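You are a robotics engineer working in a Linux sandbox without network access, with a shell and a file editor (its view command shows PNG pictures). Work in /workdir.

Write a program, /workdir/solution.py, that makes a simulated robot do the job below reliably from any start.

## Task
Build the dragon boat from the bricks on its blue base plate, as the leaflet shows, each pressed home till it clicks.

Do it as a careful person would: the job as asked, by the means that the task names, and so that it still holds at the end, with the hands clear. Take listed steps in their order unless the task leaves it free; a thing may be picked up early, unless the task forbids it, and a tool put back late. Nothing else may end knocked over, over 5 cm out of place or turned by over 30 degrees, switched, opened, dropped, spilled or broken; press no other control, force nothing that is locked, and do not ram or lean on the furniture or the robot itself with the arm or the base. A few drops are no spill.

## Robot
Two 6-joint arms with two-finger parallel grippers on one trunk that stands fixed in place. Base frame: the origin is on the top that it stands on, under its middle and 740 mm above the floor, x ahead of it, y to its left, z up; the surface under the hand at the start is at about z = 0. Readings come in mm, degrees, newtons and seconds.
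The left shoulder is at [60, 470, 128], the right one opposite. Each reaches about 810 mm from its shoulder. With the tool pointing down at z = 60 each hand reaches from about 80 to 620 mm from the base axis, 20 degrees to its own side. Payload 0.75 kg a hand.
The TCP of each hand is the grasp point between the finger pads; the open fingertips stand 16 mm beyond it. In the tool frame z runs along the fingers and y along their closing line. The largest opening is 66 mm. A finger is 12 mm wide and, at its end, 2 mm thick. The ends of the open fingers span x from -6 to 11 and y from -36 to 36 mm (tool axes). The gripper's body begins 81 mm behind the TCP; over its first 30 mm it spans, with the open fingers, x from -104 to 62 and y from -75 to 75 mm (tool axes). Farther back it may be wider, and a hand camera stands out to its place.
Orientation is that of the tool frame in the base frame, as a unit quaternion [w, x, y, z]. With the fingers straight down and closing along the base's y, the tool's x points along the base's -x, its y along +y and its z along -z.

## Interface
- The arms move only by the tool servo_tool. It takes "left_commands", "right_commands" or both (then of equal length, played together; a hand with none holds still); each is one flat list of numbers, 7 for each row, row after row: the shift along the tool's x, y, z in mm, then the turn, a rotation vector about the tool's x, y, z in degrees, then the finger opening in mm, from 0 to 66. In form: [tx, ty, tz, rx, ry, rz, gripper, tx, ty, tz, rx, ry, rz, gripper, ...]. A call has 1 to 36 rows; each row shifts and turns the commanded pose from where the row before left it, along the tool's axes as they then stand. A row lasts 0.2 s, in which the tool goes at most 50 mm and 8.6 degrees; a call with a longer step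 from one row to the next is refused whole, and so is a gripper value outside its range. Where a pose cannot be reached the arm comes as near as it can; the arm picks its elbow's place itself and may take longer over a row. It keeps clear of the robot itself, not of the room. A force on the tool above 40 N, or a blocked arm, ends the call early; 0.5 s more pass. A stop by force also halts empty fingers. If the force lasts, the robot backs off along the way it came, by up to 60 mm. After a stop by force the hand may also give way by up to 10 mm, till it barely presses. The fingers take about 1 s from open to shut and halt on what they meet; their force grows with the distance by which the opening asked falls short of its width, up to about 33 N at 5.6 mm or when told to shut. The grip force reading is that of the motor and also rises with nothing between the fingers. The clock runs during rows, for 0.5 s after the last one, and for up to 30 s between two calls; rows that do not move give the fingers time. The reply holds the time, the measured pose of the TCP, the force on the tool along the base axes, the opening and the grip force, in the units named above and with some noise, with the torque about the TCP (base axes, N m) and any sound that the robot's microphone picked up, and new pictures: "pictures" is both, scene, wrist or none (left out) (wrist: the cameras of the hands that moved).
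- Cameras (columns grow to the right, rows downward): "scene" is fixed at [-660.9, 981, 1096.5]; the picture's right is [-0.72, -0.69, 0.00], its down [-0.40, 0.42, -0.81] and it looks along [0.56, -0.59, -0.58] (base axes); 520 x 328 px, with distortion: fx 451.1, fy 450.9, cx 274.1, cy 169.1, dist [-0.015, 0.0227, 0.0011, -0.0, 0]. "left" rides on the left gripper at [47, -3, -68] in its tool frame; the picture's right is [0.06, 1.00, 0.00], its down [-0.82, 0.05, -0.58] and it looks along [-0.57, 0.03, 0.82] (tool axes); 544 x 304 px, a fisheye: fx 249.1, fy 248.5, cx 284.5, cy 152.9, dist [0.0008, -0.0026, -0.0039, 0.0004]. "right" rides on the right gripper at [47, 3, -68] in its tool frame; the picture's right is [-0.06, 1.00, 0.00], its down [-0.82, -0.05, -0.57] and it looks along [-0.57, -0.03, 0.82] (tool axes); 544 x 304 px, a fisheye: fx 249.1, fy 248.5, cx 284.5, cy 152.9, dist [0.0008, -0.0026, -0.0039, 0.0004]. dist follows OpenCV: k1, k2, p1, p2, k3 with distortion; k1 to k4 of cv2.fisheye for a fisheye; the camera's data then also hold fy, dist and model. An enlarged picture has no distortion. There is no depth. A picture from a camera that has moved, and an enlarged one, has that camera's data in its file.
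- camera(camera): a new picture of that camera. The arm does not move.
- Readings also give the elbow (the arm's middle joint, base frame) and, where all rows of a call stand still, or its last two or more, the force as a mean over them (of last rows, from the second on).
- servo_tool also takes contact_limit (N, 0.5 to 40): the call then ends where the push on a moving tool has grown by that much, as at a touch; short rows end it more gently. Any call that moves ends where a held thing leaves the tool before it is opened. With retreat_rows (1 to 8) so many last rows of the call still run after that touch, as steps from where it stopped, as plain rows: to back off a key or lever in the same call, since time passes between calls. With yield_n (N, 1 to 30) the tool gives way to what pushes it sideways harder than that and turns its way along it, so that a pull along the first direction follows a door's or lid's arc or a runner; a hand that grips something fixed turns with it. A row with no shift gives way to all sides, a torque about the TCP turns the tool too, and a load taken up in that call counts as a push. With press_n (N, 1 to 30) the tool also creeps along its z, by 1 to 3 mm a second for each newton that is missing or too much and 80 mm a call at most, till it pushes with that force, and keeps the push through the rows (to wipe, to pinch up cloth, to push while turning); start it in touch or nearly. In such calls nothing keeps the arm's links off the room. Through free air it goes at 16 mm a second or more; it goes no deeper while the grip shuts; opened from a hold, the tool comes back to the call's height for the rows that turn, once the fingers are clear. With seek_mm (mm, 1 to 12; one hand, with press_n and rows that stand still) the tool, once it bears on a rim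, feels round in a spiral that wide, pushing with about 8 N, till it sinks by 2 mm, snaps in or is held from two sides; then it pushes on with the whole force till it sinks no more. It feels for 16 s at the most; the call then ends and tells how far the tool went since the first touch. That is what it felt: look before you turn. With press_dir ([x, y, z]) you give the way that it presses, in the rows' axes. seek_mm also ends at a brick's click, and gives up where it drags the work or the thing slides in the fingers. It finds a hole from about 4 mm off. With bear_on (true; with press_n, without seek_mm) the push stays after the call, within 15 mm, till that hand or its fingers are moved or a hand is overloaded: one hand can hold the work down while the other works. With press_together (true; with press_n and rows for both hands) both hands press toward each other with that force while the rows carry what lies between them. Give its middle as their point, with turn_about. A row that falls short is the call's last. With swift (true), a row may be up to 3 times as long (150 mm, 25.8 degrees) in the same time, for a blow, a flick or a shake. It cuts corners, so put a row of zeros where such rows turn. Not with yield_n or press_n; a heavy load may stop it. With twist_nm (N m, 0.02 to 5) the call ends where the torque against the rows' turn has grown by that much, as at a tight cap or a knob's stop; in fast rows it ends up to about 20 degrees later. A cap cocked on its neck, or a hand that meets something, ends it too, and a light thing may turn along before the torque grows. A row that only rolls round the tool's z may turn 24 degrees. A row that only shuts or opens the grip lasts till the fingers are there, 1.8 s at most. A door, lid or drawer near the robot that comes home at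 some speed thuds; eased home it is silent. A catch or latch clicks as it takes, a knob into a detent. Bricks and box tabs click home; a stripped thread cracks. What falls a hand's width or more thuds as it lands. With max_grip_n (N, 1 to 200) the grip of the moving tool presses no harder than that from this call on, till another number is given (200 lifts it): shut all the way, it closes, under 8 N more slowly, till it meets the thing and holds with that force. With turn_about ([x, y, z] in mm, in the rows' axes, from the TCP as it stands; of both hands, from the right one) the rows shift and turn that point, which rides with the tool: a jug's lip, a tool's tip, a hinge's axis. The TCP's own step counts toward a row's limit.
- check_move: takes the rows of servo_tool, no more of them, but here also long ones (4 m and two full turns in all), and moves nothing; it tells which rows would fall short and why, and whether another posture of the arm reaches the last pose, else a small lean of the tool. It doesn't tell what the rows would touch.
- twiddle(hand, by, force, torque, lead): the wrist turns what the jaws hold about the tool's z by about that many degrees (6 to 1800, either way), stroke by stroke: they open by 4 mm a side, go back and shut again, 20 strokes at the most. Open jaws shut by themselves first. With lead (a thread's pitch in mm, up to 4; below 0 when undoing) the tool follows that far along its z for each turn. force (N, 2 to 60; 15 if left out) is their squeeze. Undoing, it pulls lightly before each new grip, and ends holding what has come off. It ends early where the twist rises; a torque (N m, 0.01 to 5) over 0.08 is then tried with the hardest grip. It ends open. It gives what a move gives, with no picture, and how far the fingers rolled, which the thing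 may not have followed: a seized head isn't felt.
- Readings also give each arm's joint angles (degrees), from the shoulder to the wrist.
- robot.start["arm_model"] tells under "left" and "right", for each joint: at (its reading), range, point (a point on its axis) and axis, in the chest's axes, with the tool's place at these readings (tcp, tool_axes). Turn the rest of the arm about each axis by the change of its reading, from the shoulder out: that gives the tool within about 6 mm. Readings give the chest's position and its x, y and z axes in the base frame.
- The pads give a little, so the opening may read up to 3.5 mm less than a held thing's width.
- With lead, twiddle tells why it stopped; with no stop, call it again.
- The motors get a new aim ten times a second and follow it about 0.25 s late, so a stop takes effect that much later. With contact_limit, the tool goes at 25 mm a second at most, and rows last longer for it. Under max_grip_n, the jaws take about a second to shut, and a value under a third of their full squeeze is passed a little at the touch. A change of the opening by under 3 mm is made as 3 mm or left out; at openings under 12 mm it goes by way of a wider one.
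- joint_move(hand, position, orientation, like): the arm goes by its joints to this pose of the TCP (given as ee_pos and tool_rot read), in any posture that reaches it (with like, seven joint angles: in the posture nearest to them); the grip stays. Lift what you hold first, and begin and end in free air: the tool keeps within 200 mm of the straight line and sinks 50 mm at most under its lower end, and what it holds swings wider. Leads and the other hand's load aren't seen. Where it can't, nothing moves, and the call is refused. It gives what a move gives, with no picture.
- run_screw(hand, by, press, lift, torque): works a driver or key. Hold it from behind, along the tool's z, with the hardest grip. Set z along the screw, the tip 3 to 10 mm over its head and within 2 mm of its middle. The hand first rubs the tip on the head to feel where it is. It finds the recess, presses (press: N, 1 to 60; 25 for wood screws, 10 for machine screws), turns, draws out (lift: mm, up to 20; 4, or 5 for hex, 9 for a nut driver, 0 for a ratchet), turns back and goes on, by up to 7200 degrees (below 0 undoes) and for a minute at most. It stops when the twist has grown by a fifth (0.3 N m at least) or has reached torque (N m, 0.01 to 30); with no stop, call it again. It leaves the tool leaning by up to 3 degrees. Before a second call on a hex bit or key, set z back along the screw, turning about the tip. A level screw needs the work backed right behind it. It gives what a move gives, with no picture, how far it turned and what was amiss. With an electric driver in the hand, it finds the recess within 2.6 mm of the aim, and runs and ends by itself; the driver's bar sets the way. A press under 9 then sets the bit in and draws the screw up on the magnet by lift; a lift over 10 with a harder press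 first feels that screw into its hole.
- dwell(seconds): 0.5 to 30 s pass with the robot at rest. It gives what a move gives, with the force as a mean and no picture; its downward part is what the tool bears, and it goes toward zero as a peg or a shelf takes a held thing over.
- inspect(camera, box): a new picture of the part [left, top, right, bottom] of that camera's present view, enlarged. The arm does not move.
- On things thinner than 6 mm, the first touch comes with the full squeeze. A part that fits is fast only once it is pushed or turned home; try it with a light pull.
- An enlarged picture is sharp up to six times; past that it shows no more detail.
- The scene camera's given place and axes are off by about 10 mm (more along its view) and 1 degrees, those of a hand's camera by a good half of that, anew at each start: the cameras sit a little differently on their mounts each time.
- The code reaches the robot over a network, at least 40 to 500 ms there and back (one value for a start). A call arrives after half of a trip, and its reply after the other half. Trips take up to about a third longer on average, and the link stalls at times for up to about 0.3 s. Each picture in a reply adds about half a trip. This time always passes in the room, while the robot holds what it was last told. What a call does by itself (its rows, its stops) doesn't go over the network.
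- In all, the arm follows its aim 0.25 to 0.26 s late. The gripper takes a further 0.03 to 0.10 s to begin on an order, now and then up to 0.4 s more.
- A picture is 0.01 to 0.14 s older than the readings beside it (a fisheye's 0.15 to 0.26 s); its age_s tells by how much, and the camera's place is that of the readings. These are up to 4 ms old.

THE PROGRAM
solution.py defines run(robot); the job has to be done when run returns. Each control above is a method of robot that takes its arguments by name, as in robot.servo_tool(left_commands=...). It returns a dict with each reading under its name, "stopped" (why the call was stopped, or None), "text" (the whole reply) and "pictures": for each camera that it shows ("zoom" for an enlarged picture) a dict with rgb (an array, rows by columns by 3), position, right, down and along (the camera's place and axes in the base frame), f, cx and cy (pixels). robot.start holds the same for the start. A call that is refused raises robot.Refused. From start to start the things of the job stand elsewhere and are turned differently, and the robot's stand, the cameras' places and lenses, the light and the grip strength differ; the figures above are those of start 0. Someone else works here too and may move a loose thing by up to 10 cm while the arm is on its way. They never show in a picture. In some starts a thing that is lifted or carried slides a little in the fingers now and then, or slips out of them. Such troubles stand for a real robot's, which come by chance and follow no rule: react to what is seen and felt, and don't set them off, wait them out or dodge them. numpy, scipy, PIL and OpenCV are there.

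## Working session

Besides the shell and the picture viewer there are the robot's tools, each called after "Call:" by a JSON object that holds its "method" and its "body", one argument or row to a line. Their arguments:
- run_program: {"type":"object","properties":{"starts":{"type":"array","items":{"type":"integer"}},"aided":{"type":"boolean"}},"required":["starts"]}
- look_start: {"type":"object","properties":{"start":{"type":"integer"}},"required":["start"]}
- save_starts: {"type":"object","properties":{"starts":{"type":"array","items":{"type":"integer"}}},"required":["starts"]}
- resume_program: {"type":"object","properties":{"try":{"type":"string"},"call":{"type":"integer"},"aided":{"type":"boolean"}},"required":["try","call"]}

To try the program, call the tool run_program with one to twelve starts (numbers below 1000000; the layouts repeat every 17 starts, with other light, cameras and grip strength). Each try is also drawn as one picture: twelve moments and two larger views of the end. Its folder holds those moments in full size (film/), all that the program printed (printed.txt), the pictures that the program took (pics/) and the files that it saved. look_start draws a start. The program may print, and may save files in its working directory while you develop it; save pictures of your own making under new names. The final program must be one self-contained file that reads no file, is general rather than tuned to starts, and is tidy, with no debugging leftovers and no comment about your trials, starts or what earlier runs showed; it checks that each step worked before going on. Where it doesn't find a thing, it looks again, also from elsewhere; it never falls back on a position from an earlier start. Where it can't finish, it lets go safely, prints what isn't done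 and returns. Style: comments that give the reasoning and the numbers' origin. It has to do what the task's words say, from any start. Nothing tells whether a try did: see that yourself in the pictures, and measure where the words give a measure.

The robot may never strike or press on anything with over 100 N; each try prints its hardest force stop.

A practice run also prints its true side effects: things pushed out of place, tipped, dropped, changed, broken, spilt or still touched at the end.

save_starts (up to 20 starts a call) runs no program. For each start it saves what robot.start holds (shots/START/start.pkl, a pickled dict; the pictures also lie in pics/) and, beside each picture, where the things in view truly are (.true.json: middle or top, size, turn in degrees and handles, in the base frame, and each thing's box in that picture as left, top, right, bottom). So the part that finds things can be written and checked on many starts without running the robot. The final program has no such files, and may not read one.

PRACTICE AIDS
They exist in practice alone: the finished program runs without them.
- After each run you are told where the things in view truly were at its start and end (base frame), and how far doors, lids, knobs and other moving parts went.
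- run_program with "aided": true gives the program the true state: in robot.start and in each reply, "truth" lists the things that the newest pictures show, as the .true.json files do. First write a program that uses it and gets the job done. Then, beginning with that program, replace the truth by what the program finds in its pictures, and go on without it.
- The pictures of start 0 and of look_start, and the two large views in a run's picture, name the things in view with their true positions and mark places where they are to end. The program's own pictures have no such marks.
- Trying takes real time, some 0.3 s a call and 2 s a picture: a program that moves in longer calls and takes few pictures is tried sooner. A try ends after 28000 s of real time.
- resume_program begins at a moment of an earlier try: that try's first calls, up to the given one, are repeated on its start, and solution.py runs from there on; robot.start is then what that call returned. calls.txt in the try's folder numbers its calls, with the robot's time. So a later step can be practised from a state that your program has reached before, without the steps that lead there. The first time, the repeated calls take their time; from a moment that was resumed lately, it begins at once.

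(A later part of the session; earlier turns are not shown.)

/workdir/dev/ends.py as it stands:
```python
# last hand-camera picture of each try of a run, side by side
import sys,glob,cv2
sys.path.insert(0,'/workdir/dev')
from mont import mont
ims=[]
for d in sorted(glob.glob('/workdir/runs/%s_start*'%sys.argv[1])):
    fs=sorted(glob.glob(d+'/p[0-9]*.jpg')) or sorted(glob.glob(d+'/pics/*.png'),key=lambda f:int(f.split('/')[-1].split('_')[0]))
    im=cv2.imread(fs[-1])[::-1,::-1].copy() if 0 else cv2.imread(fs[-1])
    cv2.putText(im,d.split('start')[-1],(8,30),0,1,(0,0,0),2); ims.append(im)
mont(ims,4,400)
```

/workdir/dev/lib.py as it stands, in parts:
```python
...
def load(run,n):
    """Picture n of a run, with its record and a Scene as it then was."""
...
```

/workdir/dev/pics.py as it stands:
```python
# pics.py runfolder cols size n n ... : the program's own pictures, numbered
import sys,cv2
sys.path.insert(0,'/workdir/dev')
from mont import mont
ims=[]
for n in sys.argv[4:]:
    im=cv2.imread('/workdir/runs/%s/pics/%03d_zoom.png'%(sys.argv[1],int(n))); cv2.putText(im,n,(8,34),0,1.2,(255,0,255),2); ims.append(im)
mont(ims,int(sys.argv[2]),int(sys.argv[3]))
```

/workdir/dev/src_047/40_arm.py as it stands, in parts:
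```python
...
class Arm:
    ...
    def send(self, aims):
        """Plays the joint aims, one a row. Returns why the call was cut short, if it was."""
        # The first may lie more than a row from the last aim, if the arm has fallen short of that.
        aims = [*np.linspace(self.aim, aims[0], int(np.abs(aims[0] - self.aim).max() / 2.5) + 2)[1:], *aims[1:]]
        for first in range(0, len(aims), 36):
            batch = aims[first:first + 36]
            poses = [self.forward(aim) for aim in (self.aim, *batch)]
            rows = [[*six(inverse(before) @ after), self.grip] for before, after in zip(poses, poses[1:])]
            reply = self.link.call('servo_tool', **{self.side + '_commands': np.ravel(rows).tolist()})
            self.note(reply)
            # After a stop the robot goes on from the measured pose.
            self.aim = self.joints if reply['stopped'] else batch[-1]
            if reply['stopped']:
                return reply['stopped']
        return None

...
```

Call:
{"method": "run_program", "body": {
  "starts": [510002,525492,540982,556474,571962,587444,602929,618420,633912,649384,664874,680357]
}}

```text
start 510002: the program ran to its end; ended at 1846 s after 876 calls; force stops 0; side effects: none; picture: runs/047_start510002/film.png
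truly, at the start (base frame, mm): blue base plate middle [221.0, -2.0, 14.0], turned 90.0 degrees; red two-by-four brick middle [314.0, 196.0, 21.0], turned 88.0 degrees; red two-by-two brick middle [455.0, -130.0, 21.0], turned 70.0 degrees; red two-by-four brick middle [349.0, 338.0, 21.0], turned -10.0 degrees; yellow two-by-four brick middle [315.0, -221.0, 21.0], turned 87.0 degrees; yellow two-by-four brick middle [383.0, -115.0, 21.0], turned -80.0 degrees; yellow two-by-four brick middle [266.0, -308.0, 21.0], turned 2.0 degrees; brown two-by-six building plate middle [169.0, -202.0, 14.0], turned 43.0 degrees; brown two-by-six building plate middle [424.0, -45.0, 14.0], turned 180.0 degrees; white two-by-two brick middle [355.0, 267.0, 21.0], turned -89.0 degrees; white two-by-two brick middle [460.0, 12.0, 21.0], turned -165.0 degrees; green two-by-two brick middle [424.0, 75.0, 21.0], turned 103.0 degrees; green two-by-two brick middle [170.0, 218.0, 21.0], turned -164.0 degrees; beige round brick middle [371.0, 151.0, 21.0], turned 91.0 degrees; beige round brick middle [423.0, 145.0, 21.0], turned -33.0 degrees; green two-by-two sloped brick middle [165.0, 279.0, 21.0], turned 67.0 degrees
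truly, at the end (base frame, mm): blue base plate middle [221.0, -6.0, 14.0], turned 90.0 degrees; red two-by-four brick middle [222.0, -54.0, 27.0], turned -90.0 degrees; red two-by-four brick middle [221.0, 42.0, 27.0], turned 90.0 degrees; yellow two-by-four brick middle [222.0, -70.0, 46.0], turned 90.0 degrees; yellow two-by-four brick middle [221.0, 58.0, 46.0], turned 90.0 degrees; yellow two-by-four brick middle [221.0, -6.0, 46.0], turned -90.0 degrees; brown two-by-six building plate middle [221.0, 26.0, 59.0], turned -179.0 degrees; brown two-by-six building plate middle [221.0, -22.0, 59.0], turned -179.0 degrees; white two-by-two brick middle [221.0, 26.0, 72.0], turned 1.0 degrees; white two-by-two brick middle [221.0, -22.0, 72.0], turned 1.0 degrees; green two-by-two brick middle [222.0, -86.0, 85.0], turned 90.0 degrees; green two-by-two brick middle [220.0, 74.0, 66.0], turned 0.0 degrees; beige round brick middle [221.0, -22.0, 91.0], turned -90.0 degrees; beige round brick middle [221.0, 26.0, 91.0], turned 91.0 degrees; green two-by-two sloped brick middle [220.0, 74.0, 85.0], turned -90.0 degrees; green two-by-two brick middle [222.0, -86.0, 65.0], turned -180.0 degrees
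Trying again: the red 2x3 brick is not where it was seen.
The dragon boat is built.

start 525492: the program ran to its end; ended at 1871 s after 866 calls; force stops 0; side effects: none; picture: runs/047_start525492/film.png
truly, at the start (base frame, mm): blue base plate middle [211.0, 8.0, 14.0], turned 89.0 degrees; red two-by-four brick middle [297.0, 224.0, 21.0], turned -162.0 degrees; red two-by-two brick middle [298.0, -118.0, 21.0], turned 60.0 degrees; red two-by-four brick middle [203.0, 184.0, 21.0], turned -90.0 degrees; yellow two-by-four brick middle [299.0, -214.0, 21.0], turned 85.0 degrees; yellow two-by-four brick middle [309.0, -58.0, 21.0], turned 163.0 degrees; yellow two-by-four brick middle [362.0, -263.0, 21.0], turned -88.0 degrees; brown two-by-six building plate middle [193.0, -204.0, 14.0], turned -25.0 degrees; brown two-by-six building plate middle [426.0, -89.0, 14.0], turned 52.0 degrees; white two-by-two brick middle [268.0, 324.0, 21.0], turned 62.0 degrees; white two-by-two brick middle [421.0, 136.0, 21.0], turned -177.0 degrees; green two-by-two brick middle [342.0, 34.0, 21.0], turned -87.0 degrees; green two-by-two brick middle [357.0, 285.0, 21.0], turned -15.0 degrees; beige round brick middle [445.0, 195.0, 21.0], turned -133.0 degrees; beige round brick middle [418.0, -1.0, 21.0], turned -74.0 degrees; green two-by-two sloped brick middle [447.0, 315.0, 21.0], turned -100.0 degrees
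truly, at the end (base frame, mm): blue base plate middle [210.0, 1.0, 14.0], turned 89.0 degrees; red two-by-four brick middle [209.0, -47.0, 27.0], turned 89.0 degrees; red two-by-two brick middle [210.0, 1.0, 27.0], turned -91.0 degrees; red two-by-four brick middle [211.0, 49.0, 27.0], turned 89.0 degrees; yellow two-by-four brick middle [210.0, 1.0, 46.0], turned -91.0 degrees; yellow two-by-four brick middle [211.0, 65.0, 46.0], turned 89.0 degrees; yellow two-by-four brick middle [209.0, -63.0, 46.0], turned 89.0 degrees; brown two-by-six building plate middle [211.0, 33.0, 59.0], turned 179.0 degrees; brown two-by-six building plate middle [210.0, -15.0, 59.0], turned 179.0 degrees; white two-by-two brick middle [211.0, 33.0, 72.0], turned 179.0 degrees; white two-by-two brick middle [210.0, -15.0, 72.0], turned -1.0 degrees; green two-by-two brick middle [209.0, -79.0, 85.0], turned 89.0 degrees; green two-by-two brick middle [211.0, 81.0, 66.0], turned 89.0 degrees; beige round brick middle [211.0, 33.0, 91.0], turned -91.0 degrees; beige round brick middle [210.0, -15.0, 91.0], turned -91.0 degrees; green two-by-two sloped brick middle [211.0, 81.0, 85.0], turned -91.0 degrees
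Trying again: the red 2x4 brick is not where it was seen.
The dragon boat is built.

start 540982: the program ran to its end; ended at 1886 s after 970 calls; force stops 0; side effects: none; picture: runs/047_start540982/film.png
truly, at the start (base frame, mm): blue base plate middle [186.0, 27.0, 14.0], turned 117.0 degrees; red two-by-four brick middle [371.0, 151.0, 21.0], turned 92.0 degrees; red two-by-two brick middle [338.0, -150.0, 21.0], turned -79.0 degrees; red two-by-four brick middle [222.0, 185.0, 21.0], turned 7.0 degrees; yellow two-by-four brick middle [428.0, -155.0, 21.0], turned 173.0 degrees; yellow two-by-four brick middle [433.0, -54.0, 21.0], turned 144.0 degrees; yellow two-by-four brick middle [406.0, -227.0, 21.0], turned -11.0 degrees; brown two-by-six building plate middle [190.0, -140.0, 14.0], turned -15.0 degrees; brown two-by-six building plate middle [367.0, -71.0, 14.0], turned 90.0 degrees; white two-by-two brick middle [179.0, 354.0, 21.0], turned -168.0 degrees; white two-by-two brick middle [361.0, 74.0, 21.0], turned -170.0 degrees; green two-by-two brick middle [318.0, -21.0, 21.0], turned 4.0 degrees; green two-by-two brick middle [240.0, 317.0, 21.0], turned 170.0 degrees; beige round brick middle [440.0, 135.0, 21.0], turned -55.0 degrees; beige round brick middle [366.0, 21.0, 21.0], turned 91.0 degrees; green two-by-two sloped brick middle [326.0, 347.0, 21.0], turned -160.0 degrees
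truly, at the end (base frame, mm): blue base plate middle [197.0, -11.0, 14.0], turned 88.0 degrees; red two-by-four brick middle [195.0, -59.0, 27.0], turned -92.0 degrees; red two-by-two brick middle [197.0, -11.0, 27.0], turned -2.0 degrees; red two-by-four brick middle [199.0, 37.0, 27.0], turned -92.0 degrees; yellow two-by-four brick middle [195.0, -75.0, 46.0], turned -92.0 degrees; yellow two-by-four brick middle [199.0, 53.0, 46.0], turned -92.0 degrees; yellow two-by-four brick middle [197.0, -11.0, 46.0], turned 88.0 degrees; brown two-by-six building plate middle [197.0, -27.0, 59.0], turned 178.0 degrees; brown two-by-six building plate middle [198.0, 21.0, 59.0], turned -2.0 degrees; white two-by-two brick middle [197.0, -27.0, 72.0], turned 178.0 degrees; white two-by-two brick middle [198.0, 21.0, 72.0], turned -2.0 degrees; green two-by-two brick middle [194.0, -91.0, 66.0], turned 178.0 degrees; green two-by-two brick middle [200.0, 69.0, 66.0], turned -92.0 degrees; beige round brick middle [198.0, 21.0, 91.0], turned 88.0 degrees; beige round brick middle [197.0, -27.0, 91.0], turned -92.0 degrees; green two-by-two sloped brick middle [200.0, 69.0, 85.0], turned -92.0 degrees
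Trying again: the boat is not where it was seen.
The dragon boat is built.

start 556474: the program ran to its end; ended at 1779 s after 905 calls; force stops 0; side effects: none; picture: runs/047_start556474/film.png
truly, at the start (base frame, mm): blue base plate middle [221.0, -2.0, 14.0], turned 90.0 degrees; red two-by-four brick middle [437.0, 216.0, 21.0], turned -59.0 degrees; red two-by-two brick middle [426.0, -200.0, 21.0], turned 178.0 degrees; red two-by-four brick middle [149.0, 181.0, 18.0], turned 126.0 degrees; yellow two-by-four brick middle [303.0, -165.0, 21.0], turned -170.0 degrees; yellow two-by-four brick middle [442.0, 128.0, 21.0], turned -104.0 degrees; yellow two-by-four brick middle [245.0, -295.0, 21.0], turned 175.0 degrees; brown two-by-six building plate middle [351.0, -286.0, 14.0], turned -5.0 degrees; brown two-by-six building plate middle [374.0, -89.0, 14.0], turned 90.0 degrees; white two-by-two brick middle [426.0, 289.0, 21.0], turned -125.0 degrees; white two-by-two brick middle [382.0, 93.0, 21.0], turned 63.0 degrees; green two-by-two brick middle [309.0, -4.0, 21.0], turned -22.0 degrees; green two-by-two brick middle [260.0, 167.0, 21.0], turned -22.0 degrees; beige round brick middle [371.0, 151.0, 21.0], turned 91.0 degrees; beige round brick middle [460.0, -108.0, 21.0], turned -92.0 degrees; green two-by-two sloped brick middle [194.0, 267.0, 21.0], turned -79.0 degrees
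truly, at the end (base frame, mm): blue base plate middle [221.0, -2.0, 14.0], turned 90.0 degrees; red two-by-four brick middle [221.0, 46.0, 27.0], turned 90.0 degrees; red two-by-two brick middle [221.0, -2.0, 27.0], turned -90.0 degrees; red two-by-four brick middle [221.0, -50.0, 27.0], turned -90.0 degrees; yellow two-by-four brick middle [221.0, -66.0, 46.0], turned 90.0 degrees; yellow two-by-four brick middle [221.0, 62.0, 46.0], turned -90.0 degrees; yellow two-by-four brick middle [221.0, -2.0, 46.0], turned -90.0 degrees; brown two-by-six building plate middle [221.0, 30.0, 59.0], turned -180.0 degrees; brown two-by-six building plate middle [221.0, -18.0, 59.0], turned 0.0 degrees; white two-by-two brick middle [221.0, 30.0, 72.0], turned 0.0 degrees; white two-by-two brick middle [221.0, -18.0, 72.0], turned -180.0 degrees; green two-by-two brick middle [221.0, -82.0, 65.0], turned 90.0 degrees; green two-by-two brick middle [221.0, 78.0, 66.0], turned 90.0 degrees; beige round brick middle [221.0, 30.0, 91.0], turned -90.0 degrees; beige round brick middle [221.0, -18.0, 91.0], turned -90.0 degrees; green two-by-two sloped brick middle [221.0, 78.0, 85.0], turned -90.0 degrees
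The dragon boat is built.

start 571962: the program ran to its end; ended at 1746 s after 828 calls; force stops 0; side effects: none; picture: runs/047_start571962/film.png
truly, at the start (base frame, mm): blue base plate middle [221.0, -2.0, 14.0], turned 90.0 degrees; red two-by-four brick middle [445.0, 46.0, 21.0], turned -129.0 degrees; red two-by-two brick middle [311.0, -151.0, 21.0], turned 92.0 degrees; red two-by-four brick middle [145.0, 203.0, 17.0], turned -82.0 degrees; yellow two-by-four brick middle [315.0, -221.0, 21.0], turned 87.0 degrees; yellow two-by-four brick middle [297.0, 164.0, 21.0], turned 128.0 degrees; yellow two-by-four brick middle [244.0, -309.0, 21.0], turned -166.0 degrees; brown two-by-six building plate middle [162.0, -186.0, 14.0], turned 159.0 degrees; brown two-by-six building plate middle [374.0, -89.0, 14.0], turned 90.0 degrees; white two-by-two brick middle [444.0, 275.0, 21.0], turned -157.0 degrees; white two-by-two brick middle [374.0, 212.0, 21.0], turned 89.0 degrees; green two-by-two brick middle [426.0, 155.0, 21.0], turned -157.0 degrees; green two-by-two brick middle [367.0, 347.0, 21.0], turned -11.0 degrees; beige round brick middle [441.0, -49.0, 21.0], turned -98.0 degrees; beige round brick middle [417.0, -178.0, 21.0], turned 52.0 degrees; green two-by-two sloped brick middle [222.0, 252.0, 21.0], turned -77.0 degrees
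truly, at the end (base frame, mm): blue base plate middle [220.0, -2.0, 14.0], turned 91.0 degrees; red two-by-four brick middle [220.0, -50.0, 27.0], turned -89.0 degrees; red two-by-two brick middle [220.0, -2.0, 27.0], turned 91.0 degrees; red two-by-four brick middle [220.0, 46.0, 27.0], turned 91.0 degrees; yellow two-by-four brick middle [221.0, -66.0, 46.0], turned 91.0 degrees; yellow two-by-four brick middle [219.0, 62.0, 46.0], turned -89.0 degrees; yellow two-by-four brick middle [220.0, -2.0, 46.0], turned 91.0 degrees; brown two-by-six building plate middle [220.0, 30.0, 59.0], turned 1.0 degrees; brown two-by-six building plate middle [220.0, -18.0, 59.0], turned 1.0 degrees; white two-by-two brick middle [220.0, -18.0, 72.0], turned 1.0 degrees; white two-by-two brick middle [220.0, 30.0, 72.0], turned 1.0 degrees; green two-by-two brick middle [221.0, -82.0, 85.0], turned -179.0 degrees; green two-by-two brick middle [219.0, 78.0, 66.0], turned 91.0 degrees; beige round brick middle [220.0, -18.0, 91.0], turned 91.0 degrees; beige round brick middle [219.0, 30.0, 91.0], turned 91.0 degrees; green two-by-two sloped brick middle [219.0, 78.0, 85.0], turned -90.0 degrees
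The dragon boat is built.

start 587444: the program ran to its end; ended at 1767 s after 854 calls; force stops 0; side effects: none; picture: runs/047_start587444/film.png
truly, at the start (base frame, mm): blue base plate middle [161.0, -12.0, 14.0], turned -66.0 degrees; red two-by-four brick middle [314.0, 196.0, 21.0], turned 88.0 degrees; red two-by-two brick middle [298.0, -9.0, 21.0], turned 120.0 degrees; red two-by-four brick middle [298.0, 282.0, 21.0], turned -51.0 degrees; yellow two-by-four brick middle [377.0, -220.0, 21.0], turned -87.0 degrees; yellow two-by-four brick middle [371.0, 76.0, 21.0], turned -91.0 degrees; yellow two-by-four brick middle [274.0, -242.0, 21.0], turned 177.0 degrees; brown two-by-six building plate middle [149.0, -208.0, 13.0], turned 173.0 degrees; brown two-by-six building plate middle [374.0, -89.0, 14.0], turned 90.0 degrees; white two-by-two brick middle [347.0, 369.0, 21.0], turned -162.0 degrees; white two-by-two brick middle [364.0, 167.0, 21.0], turned 107.0 degrees; green two-by-two brick middle [445.0, -84.0, 21.0], turned -143.0 degrees; green two-by-two brick middle [149.0, 240.0, 17.0], turned 132.0 degrees; beige round brick middle [442.0, 40.0, 21.0], turned -98.0 degrees; beige round brick middle [287.0, 46.0, 21.0], turned -165.0 degrees; green two-by-two sloped brick middle [170.0, 299.0, 21.0], turned -11.0 degrees
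truly, at the end (base frame, mm): blue base plate middle [198.0, 3.0, 14.0], turned -90.0 degrees; red two-by-four brick middle [198.0, -45.0, 27.0], turned -90.0 degrees; red two-by-two brick middle [198.0, 3.0, 27.0], turned -90.0 degrees; red two-by-four brick middle [198.0, 51.0, 27.0], turned 90.0 degrees; yellow two-by-four brick middle [198.0, -61.0, 46.0], turned 90.0 degrees; yellow two-by-four brick middle [198.0, 67.0, 46.0], turned 89.0 degrees; yellow two-by-four brick middle [198.0, 3.0, 46.0], turned -90.0 degrees; brown two-by-six building plate middle [198.0, -14.0, 59.0], turned 0.0 degrees; brown two-by-six building plate middle [198.0, 35.0, 59.0], turned 0.0 degrees; white two-by-two brick middle [198.0, 35.0, 72.0], turned -90.0 degrees; white two-by-two brick middle [198.0, -14.0, 72.0], turned -90.0 degrees; green two-by-two brick middle [198.0, -77.0, 66.0], turned 0.0 degrees; green two-by-two brick middle [198.0, -77.0, 85.0], turned 0.0 degrees; beige round brick middle [198.0, -13.0, 91.0], turned -90.0 degrees; beige round brick middle [198.0, 35.0, 91.0], turned 90.0 degrees; green two-by-two sloped brick middle [198.0, 83.0, 85.0], turned -91.0 degrees
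The dragon boat is built.

start 602929: the program ran to its end; ended at 1863 s after 928 calls; force stops 0; side effects: none; picture: runs/047_start602929/film.png
truly, at the start (base frame, mm): blue base plate middle [221.0, -2.0, 14.0], turned 90.0 degrees; red two-by-four brick middle [314.0, 196.0, 21.0], turned 88.0 degrees; red two-by-two brick middle [310.0, -222.0, 21.0], turned 41.0 degrees; red two-by-four brick middle [157.0, 183.0, 20.0], turned 174.0 degrees; yellow two-by-four brick middle [386.0, -182.0, 21.0], turned 35.0 degrees; yellow two-by-four brick middle [347.0, 47.0, 21.0], turned -13.0 degrees; yellow two-by-four brick middle [317.0, -303.0, 21.0], turned 129.0 degrees; brown two-by-six building plate middle [179.0, -205.0, 14.0], turned 126.0 degrees; brown two-by-six building plate middle [374.0, -89.0, 14.0], turned 90.0 degrees; white two-by-two brick middle [248.0, 206.0, 21.0], turned 30.0 degrees; white two-by-two brick middle [441.0, 185.0, 21.0], turned 72.0 degrees; green two-by-two brick middle [459.0, 132.0, 21.0], turned 78.0 degrees; green two-by-two brick middle [197.0, 240.0, 21.0], turned 2.0 degrees; beige round brick middle [371.0, 151.0, 21.0], turned 91.0 degrees; beige round brick middle [442.0, -9.0, 21.0], turned 92.0 degrees; green two-by-two sloped brick middle [374.0, 347.0, 21.0], turned -138.0 degrees
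truly, at the end (base frame, mm): blue base plate middle [221.0, -2.0, 14.0], turned 91.0 degrees; red two-by-four brick middle [220.0, 46.0, 27.0], turned 91.0 degrees; red two-by-two brick middle [221.0, -2.0, 27.0], turned 91.0 degrees; red two-by-four brick middle [222.0, -50.0, 27.0], turned -89.0 degrees; yellow two-by-four brick middle [221.0, -2.0, 46.0], turned 91.0 degrees; yellow two-by-four brick middle [220.0, 62.0, 46.0], turned 91.0 degrees; yellow two-by-four brick middle [222.0, -66.0, 46.0], turned -89.0 degrees; brown two-by-six building plate middle [221.0, 30.0, 59.0], turned 1.0 degrees; brown two-by-six building plate middle [221.0, -18.0, 59.0], turned 1.0 degrees; white two-by-two brick middle [221.0, 30.0, 72.0], turned -179.0 degrees; white two-by-two brick middle [221.0, -18.0, 72.0], turned 91.0 degrees; green two-by-two brick middle [222.0, -82.0, 85.0], turned 1.0 degrees; green two-by-two brick middle [220.0, 78.0, 66.0], turned -179.0 degrees; beige round brick middle [221.0, 30.0, 91.0], turned -89.0 degrees; beige round brick middle [221.0, -18.0, 91.0], turned -89.0 degrees; green two-by-two sloped brick middle [220.0, 78.0, 85.0], turned -89.0 degrees
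Trying again: the green 2x2 brick is not where it was seen.
The dragon boat is built.

start 618420: the program ran to its end; ended at 2500 s after 1006 calls; force stops 0; side effects: none; picture: runs/047_start618420/film.png
truly, at the start (base frame, mm): blue base plate middle [159.0, 148.0, 14.0], turned 172.0 degrees; red two-by-four brick middle [314.0, 96.0, 21.0], turned 89.0 degrees; red two-by-two brick middle [455.0, -239.0, 21.0], turned 23.0 degrees; red two-by-four brick middle [316.0, 257.0, 21.0], turned 177.0 degrees; yellow two-by-four brick middle [365.0, -313.0, 21.0], turned -143.0 degrees; yellow two-by-four brick middle [385.0, -37.0, 21.0], turned -35.0 degrees; yellow two-by-four brick middle [328.0, -421.0, 21.0], turned 13.0 degrees; brown two-by-six building plate middle [200.0, -80.0, 14.0], turned -83.0 degrees; brown two-by-six building plate middle [426.0, -115.0, 14.0], turned 8.0 degrees; white two-by-two brick middle [393.0, 247.0, 21.0], turned -118.0 degrees; white two-by-two brick middle [363.0, 72.0, 21.0], turned 81.0 degrees; green two-by-two brick middle [312.0, -71.0, 21.0], turned 95.0 degrees; green two-by-two brick middle [207.0, 246.0, 21.0], turned -116.0 degrees; beige round brick middle [440.0, 79.0, 21.0], turned 148.0 degrees; green two-by-two sloped brick middle [441.0, 147.0, 21.0], turned -169.0 degrees; green two-by-two brick middle [313.0, -117.0, 21.0], turned -88.0 degrees
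truly, at the end (base frame, mm): blue base plate middle [209.0, 1.0, 14.0], turned 90.0 degrees; red two-by-four brick middle [209.0, -47.0, 27.0], turned 90.0 degrees; red two-by-two brick middle [209.0, 1.0, 27.0], turned 180.0 degrees; red two-by-four brick middle [209.0, 49.0, 27.0], turned -90.0 degrees; yellow two-by-four brick middle [209.0, -63.0, 46.0], turned -90.0 degrees; yellow two-by-four brick middle [209.0, 65.0, 46.0], turned 90.0 degrees; yellow two-by-four brick middle [209.0, 1.0, 46.0], turned 90.0 degrees; brown two-by-six building plate middle [209.0, -15.0, 59.0], turned -180.0 degrees; brown two-by-six building plate middle [209.0, 33.0, 59.0], turned -180.0 degrees; white two-by-two brick middle [209.0, 33.0, 72.0], turned 0.0 degrees; white two-by-two brick middle [209.0, -15.0, 72.0], turned -180.0 degrees; green two-by-two brick middle [209.0, -79.0, 85.0], turned -90.0 degrees; green two-by-two brick middle [209.0, 81.0, 66.0], turned 0.0 degrees; beige round brick middle [209.0, -15.0, 91.0], turned -180.0 degrees; beige round brick middle [209.0, 33.0, 91.0], turned -90.0 degrees; green two-by-two sloped brick middle [209.0, 81.0, 85.0], turned -90.0 degrees
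The dragon boat is built.

start 633912: the program ran to its end; ended at 2165 s after 1045 calls; force stops 0; side effects: none; picture: runs/047_start633912/film.png
truly, at the start (base frame, mm): blue base plate middle [159.0, -115.0, 14.0], turned -98.0 degrees; red two-by-four brick middle [340.0, 128.0, 21.0], turned -173.0 degrees; red two-by-two brick middle [422.0, -27.0, 21.0], turned -73.0 degrees; red two-by-four brick middle [222.0, 116.0, 21.0], turned 62.0 degrees; yellow two-by-four brick middle [438.0, -164.0, 21.0], turned 56.0 degrees; yellow two-by-four brick middle [371.0, 26.0, 21.0], turned -91.0 degrees; yellow two-by-four brick middle [378.0, -326.0, 21.0], turned -173.0 degrees; brown two-by-six building plate middle [172.0, -309.0, 14.0], turned 34.0 degrees; brown two-by-six building plate middle [374.0, -139.0, 14.0], turned 90.0 degrees; white two-by-two brick middle [223.0, 308.0, 21.0], turned -48.0 degrees; white two-by-two brick middle [410.0, 158.0, 21.0], turned 119.0 degrees; green two-by-two brick middle [316.0, -5.0, 21.0], turned 91.0 degrees; green two-by-two brick middle [151.0, 213.0, 18.0], turned 120.0 degrees; beige round brick middle [319.0, -70.0, 21.0], turned 38.0 degrees; beige round brick middle [427.0, 93.0, 21.0], turned 23.0 degrees; green two-by-two sloped brick middle [152.0, 136.0, 18.0], turned 118.0 degrees
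truly, at the end (base frame, mm): blue base plate middle [209.0, -41.0, 14.0], turned -91.0 degrees; red two-by-four brick middle [208.0, -89.0, 27.0], turned -91.0 degrees; red two-by-two brick middle [209.0, -41.0, 27.0], turned 179.0 degrees; red two-by-four brick middle [209.0, 7.0, 27.0], turned 89.0 degrees; yellow two-by-four brick middle [207.0, -105.0, 46.0], turned 89.0 degrees; yellow two-by-four brick middle [209.0, 23.0, 46.0], turned -91.0 degrees; yellow two-by-four brick middle [209.0, -41.0, 46.0], turned 89.0 degrees; brown two-by-six building plate middle [208.0, -57.0, 59.0], turned 179.0 degrees; brown two-by-six building plate middle [209.0, -9.0, 59.0], turned -1.0 degrees; white two-by-two brick middle [209.0, -9.0, 72.0], turned -91.0 degrees; white two-by-two brick middle [208.0, -57.0, 72.0], turned -91.0 degrees; green two-by-two brick middle [210.0, 39.0, 66.0], turned 89.0 degrees; green two-by-two brick middle [207.0, -121.0, 85.0], turned -1.0 degrees; beige round brick middle [209.0, -9.0, 91.0], turned -91.0 degrees; beige round brick middle [208.0, -57.0, 91.0], turned 89.0 degrees; green two-by-two sloped brick middle [210.0, 39.0, 85.0], turned -91.0 degrees
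Trying again: the red 2x4 brick looks otherwise from close by.
The dragon boat is built.

start 649384: the program ran to its end; ended at 2242 s after 970 calls; force stops 0; side effects: none; picture: runs/047_start649384/film.png
truly, at the start (base frame, mm): blue base plate middle [157.0, 25.0, 14.0], turned 103.0 degrees; red two-by-four brick middle [288.0, 222.0, 21.0], turned 110.0 degrees; red two-by-two brick middle [394.0, -89.0, 21.0], turned -158.0 degrees; red two-by-four brick middle [190.0, 346.0, 21.0], turned -156.0 degrees; yellow two-by-four brick middle [317.0, -162.0, 21.0], turned -87.0 degrees; yellow two-by-four brick middle [371.0, 76.0, 21.0], turned -91.0 degrees; yellow two-by-four brick middle [209.0, -153.0, 21.0], turned -96.0 degrees; brown two-by-six building plate middle [150.0, -214.0, 11.0], turned -80.0 degrees; brown two-by-six building plate middle [451.0, -30.0, 14.0], turned 87.0 degrees; white two-by-two brick middle [147.0, 205.0, 17.0], turned -143.0 degrees; white two-by-two brick middle [348.0, 209.0, 21.0], turned -50.0 degrees; green two-by-two brick middle [434.0, 181.0, 21.0], turned 99.0 degrees; green two-by-two brick middle [307.0, 322.0, 21.0], turned 5.0 degrees; beige round brick middle [371.0, 151.0, 21.0], turned 91.0 degrees; beige round brick middle [442.0, 79.0, 21.0], turned -155.0 degrees; green two-by-two sloped brick middle [356.0, 320.0, 21.0], turned -83.0 degrees
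truly, at the end (base frame, mm): blue base plate middle [206.0, -2.0, 14.0], turned 90.0 degrees; red two-by-four brick middle [205.0, 46.0, 27.0], turned -90.0 degrees; red two-by-two brick middle [206.0, -2.0, 27.0], turned -90.0 degrees; red two-by-four brick middle [206.0, -50.0, 27.0], turned 90.0 degrees; yellow two-by-four brick middle [206.0, -66.0, 46.0], turned 90.0 degrees; yellow two-by-four brick middle [205.0, 62.0, 46.0], turned 90.0 degrees; yellow two-by-four brick middle [206.0, -2.0, 46.0], turned -90.0 degrees; brown two-by-six building plate middle [205.0, 30.0, 59.0], turned -180.0 degrees; brown two-by-six building plate middle [206.0, -18.0, 59.0], turned -180.0 degrees; white two-by-two brick middle [206.0, -18.0, 72.0], turned 0.0 degrees; white two-by-two brick middle [205.0, 30.0, 72.0], turned 90.0 degrees; green two-by-two brick middle [206.0, -83.0, 85.0], turned 90.0 degrees; green two-by-two brick middle [205.0, 78.0, 66.0], turned -90.0 degrees; beige round brick middle [205.0, 30.0, 91.0], turned -90.0 degrees; beige round brick middle [206.0, -18.0, 91.0], turned 0.0 degrees; green two-by-two sloped brick middle [205.0, 78.0, 85.0], turned -90.0 degrees
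Trying again: the brown 2x6 plate has slid in the fingers.
The dragon boat is built.

start 664874: the program ran to its end; ended at 1979 s after 902 calls; force stops 0; side effects: none; picture: runs/047_start664874/film.png
truly, at the start (base frame, mm): blue base plate middle [154.0, -22.0, 13.0], turned -101.0 degrees; red two-by-four brick middle [314.0, 146.0, 21.0], turned 89.0 degrees; red two-by-two brick middle [312.0, -89.0, 21.0], turned -134.0 degrees; red two-by-four brick middle [227.0, 141.0, 21.0], turned -12.0 degrees; yellow two-by-four brick middle [315.0, -271.0, 21.0], turned 87.0 degrees; yellow two-by-four brick middle [448.0, -193.0, 21.0], turned 104.0 degrees; yellow two-by-four brick middle [303.0, -350.0, 21.0], turned -149.0 degrees; brown two-by-six building plate middle [187.0, -349.0, 14.0], turned 11.0 degrees; brown two-by-six building plate middle [374.0, -139.0, 14.0], turned 90.0 degrees; white two-by-two brick middle [345.0, 303.0, 21.0], turned 155.0 degrees; white two-by-two brick middle [392.0, -58.0, 21.0], turned 95.0 degrees; green two-by-two brick middle [354.0, 51.0, 21.0], turned -88.0 degrees; green two-by-two brick middle [222.0, 237.0, 21.0], turned -51.0 degrees; beige round brick middle [305.0, -163.0, 21.0], turned 154.0 degrees; beige round brick middle [452.0, -122.0, 21.0], turned -87.0 degrees; green two-by-two sloped brick middle [430.0, 209.0, 21.0], turned 27.0 degrees
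truly, at the end (base frame, mm): blue base plate middle [200.0, -4.0, 14.0], turned -90.0 degrees; red two-by-four brick middle [200.0, -52.0, 27.0], turned -90.0 degrees; red two-by-two brick middle [200.0, -4.0, 27.0], turned -90.0 degrees; red two-by-four brick middle [199.0, 44.0, 27.0], turned 90.0 degrees; yellow two-by-four brick middle [200.0, -4.0, 46.0], turned -90.0 degrees; yellow two-by-four brick middle [200.0, -68.0, 46.0], turned -90.0 degrees; yellow two-by-four brick middle [199.0, 60.0, 46.0], turned -90.0 degrees; brown two-by-six building plate middle [200.0, -20.0, 59.0], turned -180.0 degrees; brown two-by-six building plate middle [199.0, 28.0, 59.0], turned 0.0 degrees; white two-by-two brick middle [199.0, 28.0, 72.0], turned -90.0 degrees; white two-by-two brick middle [200.0, -20.0, 72.0], turned -90.0 degrees; green two-by-two brick middle [200.0, -84.0, 85.0], turned 90.0 degrees; green two-by-two brick middle [199.0, 76.0, 66.0], turned 90.0 degrees; beige round brick middle [199.0, 28.0, 91.0], turned -180.0 degrees; beige round brick middle [199.0, -20.0, 91.0], turned 91.0 degrees; green two-by-two sloped brick middle [199.0, 76.0, 85.0], turned -90.0 degrees
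The dragon boat is built.

start 680357: the program ran to its end; ended at 1704 s after 838 calls; force stops 0; side effects: none; picture: runs/047_start680357/film.png
truly, at the start (base frame, mm): blue base plate middle [221.0, -2.0, 14.0], turned 90.0 degrees; red two-by-four brick middle [314.0, 196.0, 21.0], turned 88.0 degrees; red two-by-two brick middle [409.0, -178.0, 21.0], turned 28.0 degrees; red two-by-four brick middle [229.0, 164.0, 21.0], turned 67.0 degrees; yellow two-by-four brick middle [315.0, -221.0, 21.0], turned 87.0 degrees; yellow two-by-four brick middle [379.0, 150.0, 21.0], turned -154.0 degrees; yellow two-by-four brick middle [398.0, -239.0, 21.0], turned 162.0 degrees; brown two-by-six building plate middle [298.0, -334.0, 14.0], turned 147.0 degrees; brown two-by-six building plate middle [374.0, -89.0, 14.0], turned 90.0 degrees; white two-by-two brick middle [270.0, 267.0, 21.0], turned -86.0 degrees; white two-by-two brick middle [403.0, 212.0, 21.0], turned 68.0 degrees; green two-by-two brick middle [354.0, 48.0, 21.0], turned 168.0 degrees; green two-by-two brick middle [427.0, 264.0, 21.0], turned 2.0 degrees; beige round brick middle [425.0, -13.0, 21.0], turned -70.0 degrees; beige round brick middle [449.0, -91.0, 21.0], turned 129.0 degrees; green two-by-two sloped brick middle [297.0, 360.0, 21.0], turned 138.0 degrees
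truly, at the end (base frame, mm): blue base plate middle [221.0, -3.0, 14.0], turned 90.0 degrees; red two-by-four brick middle [221.0, -51.0, 27.0], turned -90.0 degrees; red two-by-two brick middle [221.0, -3.0, 27.0], turned 90.0 degrees; red two-by-four brick middle [221.0, 45.0, 27.0], turned -90.0 degrees; yellow two-by-four brick middle [221.0, -3.0, 46.0], turned -90.0 degrees; yellow two-by-four brick middle [221.0, 61.0, 46.0], turned 90.0 degrees; yellow two-by-four brick middle [222.0, -67.0, 46.0], turned -90.0 degrees; brown two-by-six building plate middle [221.0, 29.0, 59.0], turned 0.0 degrees; brown two-by-six building plate middle [221.0, -19.0, 59.0], turned 0.0 degrees; white two-by-two brick middle [221.0, 29.0, 72.0], turned 90.0 degrees; white two-by-two brick middle [221.0, -19.0, 72.0], turned -180.0 degrees; green two-by-two brick middle [222.0, -83.0, 85.0], turned -180.0 degrees; green two-by-two brick middle [221.0, 77.0, 66.0], turned 90.0 degrees; beige round brick middle [221.0, -19.0, 91.0], turned 90.0 degrees; beige round brick middle [221.0, 29.0, 91.0], turned -90.0 degrees; green two-by-two sloped brick middle [221.0, 77.0, 85.0], turned -90.0 degrees
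The dragon boat is built.
```

```bash
cd /workdir; python dev/ends.py 047; cmp solution.py runs/047_start680357/solution.py && echo same
```

```text
same
```

View /workdir/tmp/a.png

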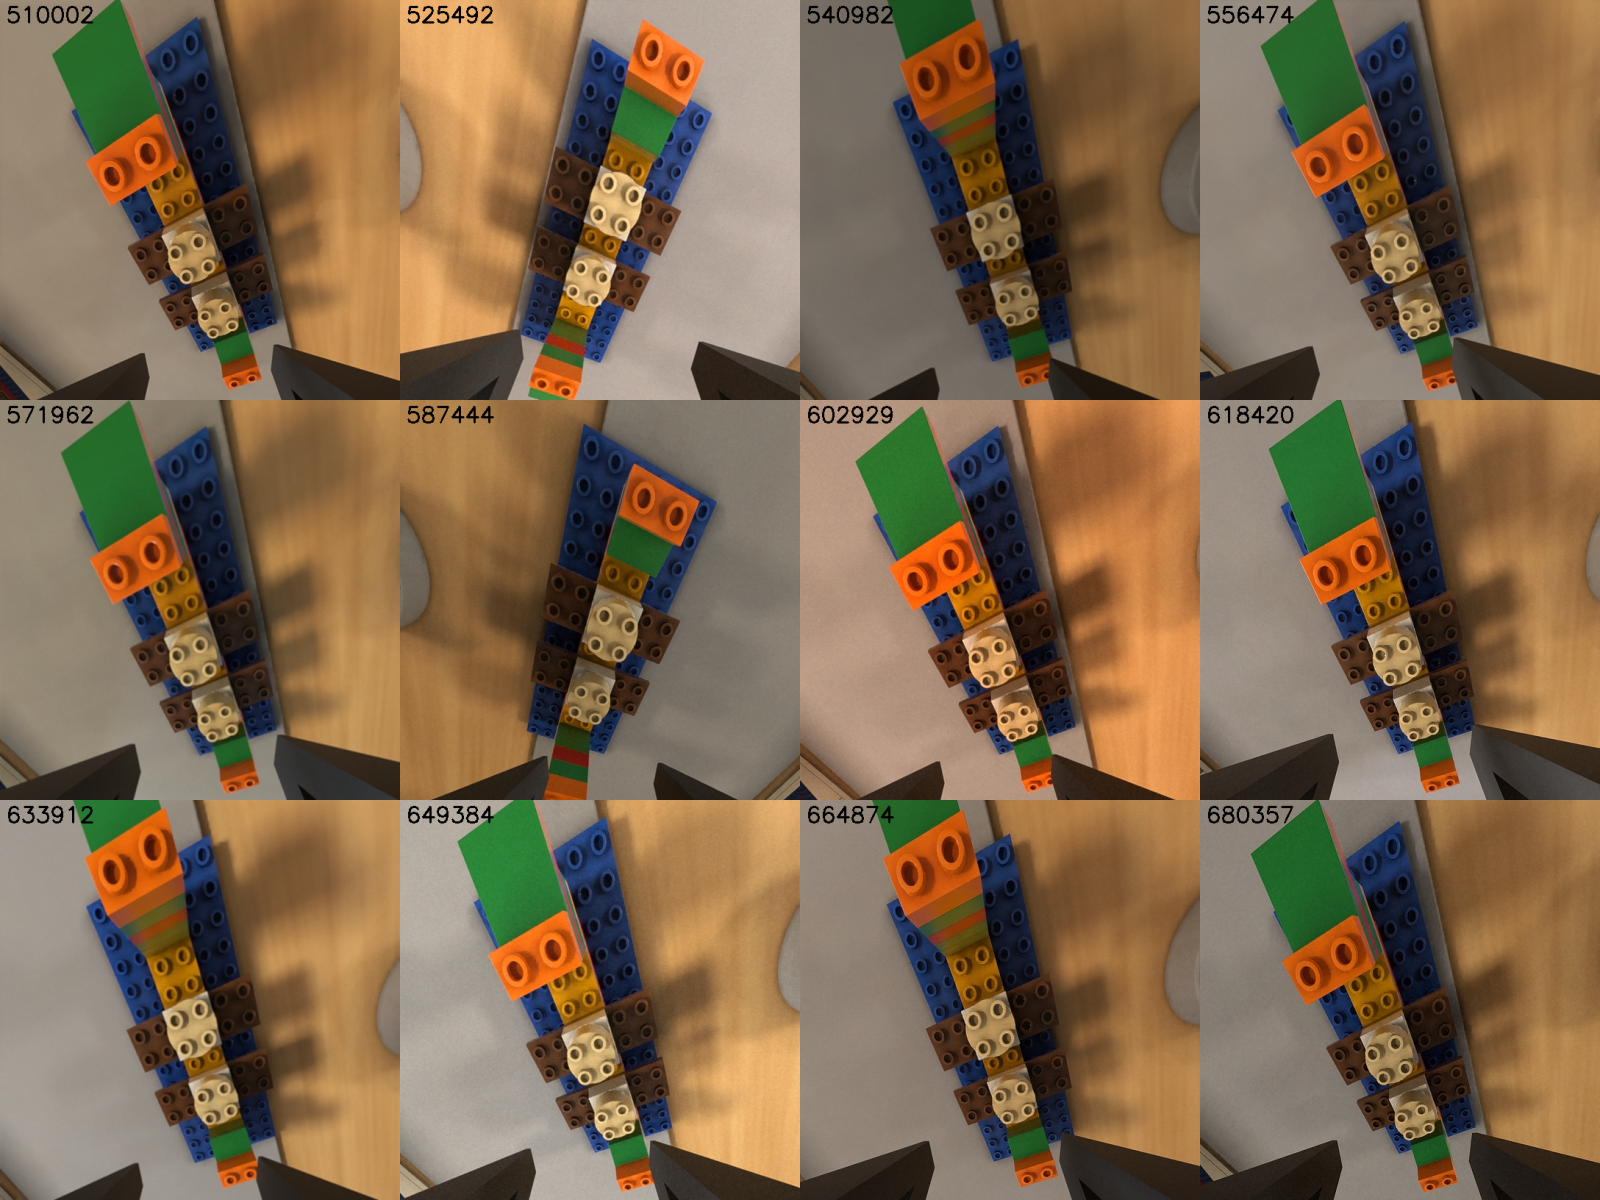

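View /workdir/runs/047_start540982/film.png

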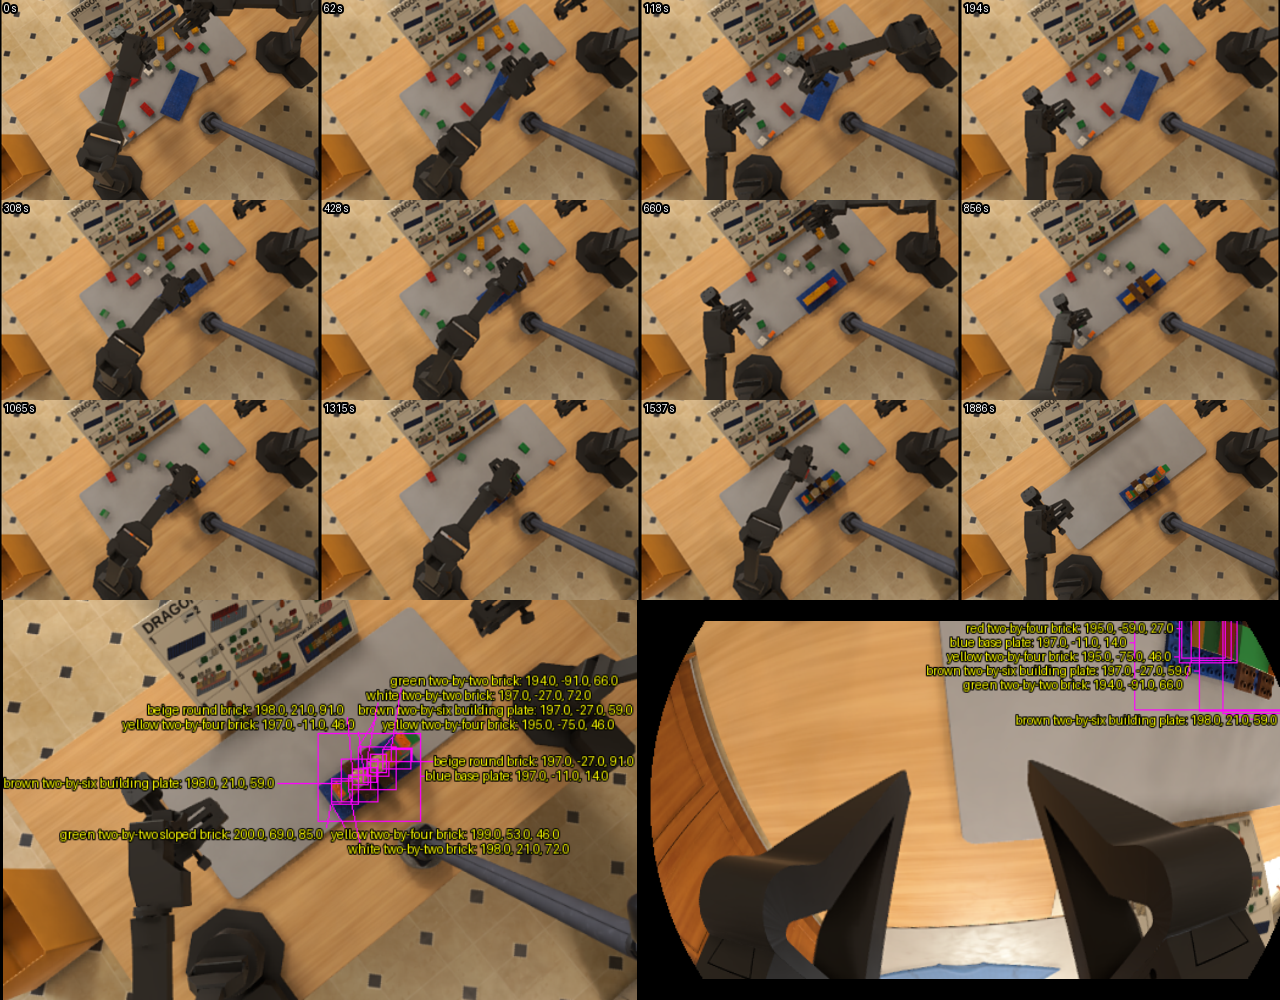

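```bash
cd /workdir && python - <<'E'
import glob,json
for s in (540982,510002,525492,602929,633912):
    fs=sorted(glob.glob('runs/047_start%d/pics/*_zoom.json'%s),key=lambda f:int(f.split('/')[-1].split('_')[0]))
    ns=[int(f.split('/')[-1].split('_')[0]) for f in fs]; F=[round(json.load(open(f))['f']) for f in fs]
    close=F[0]
    print(s,[(ns[i-2],ns[i-1],n) for i,n in enumerate(ns) if abs(F[i]-close)>25 and abs(F[i-1]-close)<=25 and i>6])
E
```

```text
540982 [(105, 108, 110), (128, 139, 143), (951, 954, 957)]
510002 [(113, 116, 119), (838, 841, 844)]
525492 [(103, 105, 108), (182, 185, 188)]
602929 [(113, 117, 120), (713, 716, 718)]
633912 [(108, 111, 116), (139, 143, 144), (145, 148, 149), (225, 227, 229), (339, 343, 347)]
```

```bash
cd /workdir && ls runs/047_start540982/pics | grep png | sed 's/_zoom.png//' | sort -n | awk '$1>=100 && $1<=145' | tr '\n' ' '; python dev/pics.py 047_start540982 4 300 $(ls runs/047_start540982/pics | grep zoom.png | sed 's/_zoom.png//' | sort -n | awk '$1>=108 && $1<=145' | head -8)
```

```text
101 103 105 108 110 116 119 125 128 139 143 145 
```

View /workdir/tmp/a.png

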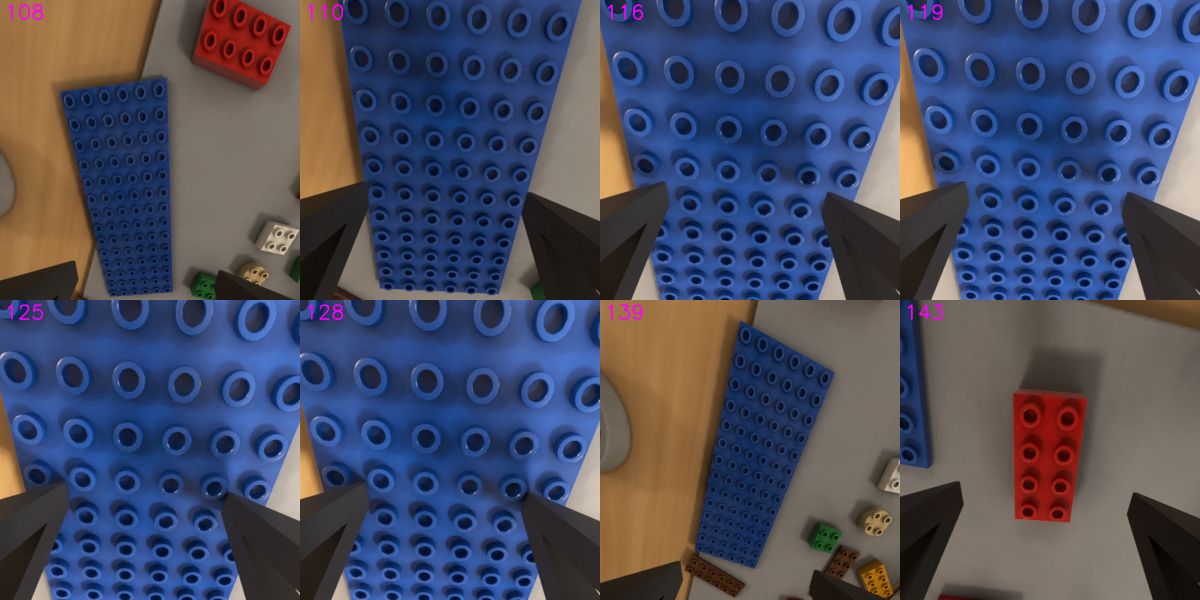

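```bash
cd /workdir && L=$(ls runs/047_start540982/pics | grep zoom.png | sed 's/_zoom.png//' | sort -n | awk '$1>=930' | head -12); echo $L; python dev/pics.py 047_start540982 4 330 $L; tail -75 runs/047_start540982/calls.txt | tr '\n' ';' | sed 's/servo_tool/s/g; s/ s / /g'
```

```text
930 933 936 941 943 946 948 949 951 954 957 959
896 1751.3 s;897 1751.4 inspect;898 1753.3 s;899 1754.2 s;900 1755.2 s;901 1755.2 inspect;902 1757.2 s;903 1758.8 s;904 1760.9 s;905 1763.0 s;906 1765.2 s;907 1766.6 s;908 1768.3 s;909 1770.9 s;910 1772.8 s;911 1775.0 s;912 1776.9 s;913 1777.0 inspect;914 1779.3 s;915 1782.9 s;916 1785.8 s;917 1785.9 inspect;918 1788.3 s;919 1790.3 s;920 1792.2 s;921 1792.3 inspect;922 1794.7 s;923 1794.7 inspect;924 1796.7 s;925 1799.2 s;926 1799.3 inspect;927 1802.2 s;928 1810.0 s;929 1811.7 s;930 1814.1 s;931 1814.1 inspect;932 1817.0 s;933 1818.7 s;934 1821.2 s;935 1821.3 inspect;936 1824.2 s;937 1826.6 s;938 1826.6 inspect;939 1829.1 s;940 1829.1 inspect;941 1831.5 s;942 1833.5 s;943 1835.4 s;944 1837.3 s;945 1837.4 inspect;946 1839.4 s;947 1841.7 s;948 1841.8 inspect;949 1845.1 s;950 1852.9 s;951 1853.6 s;952 1853.7 inspect;953 1856.2 s;954 1858.1 s;955 1858.2 inspect;956 1859.9 s;957 1860.8 s;958 1860.9 inspect;959 1862.6 s;960 1864.8 s;961 1866.1 s;962 1867.9 s;963 1870.4 s;964 1872.4 s;965 1874.3 s;966 1874.4 inspect;967 1876.5 s;968 1879.7 s;969 1879.7 inspect;970 1885.5 s;
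```

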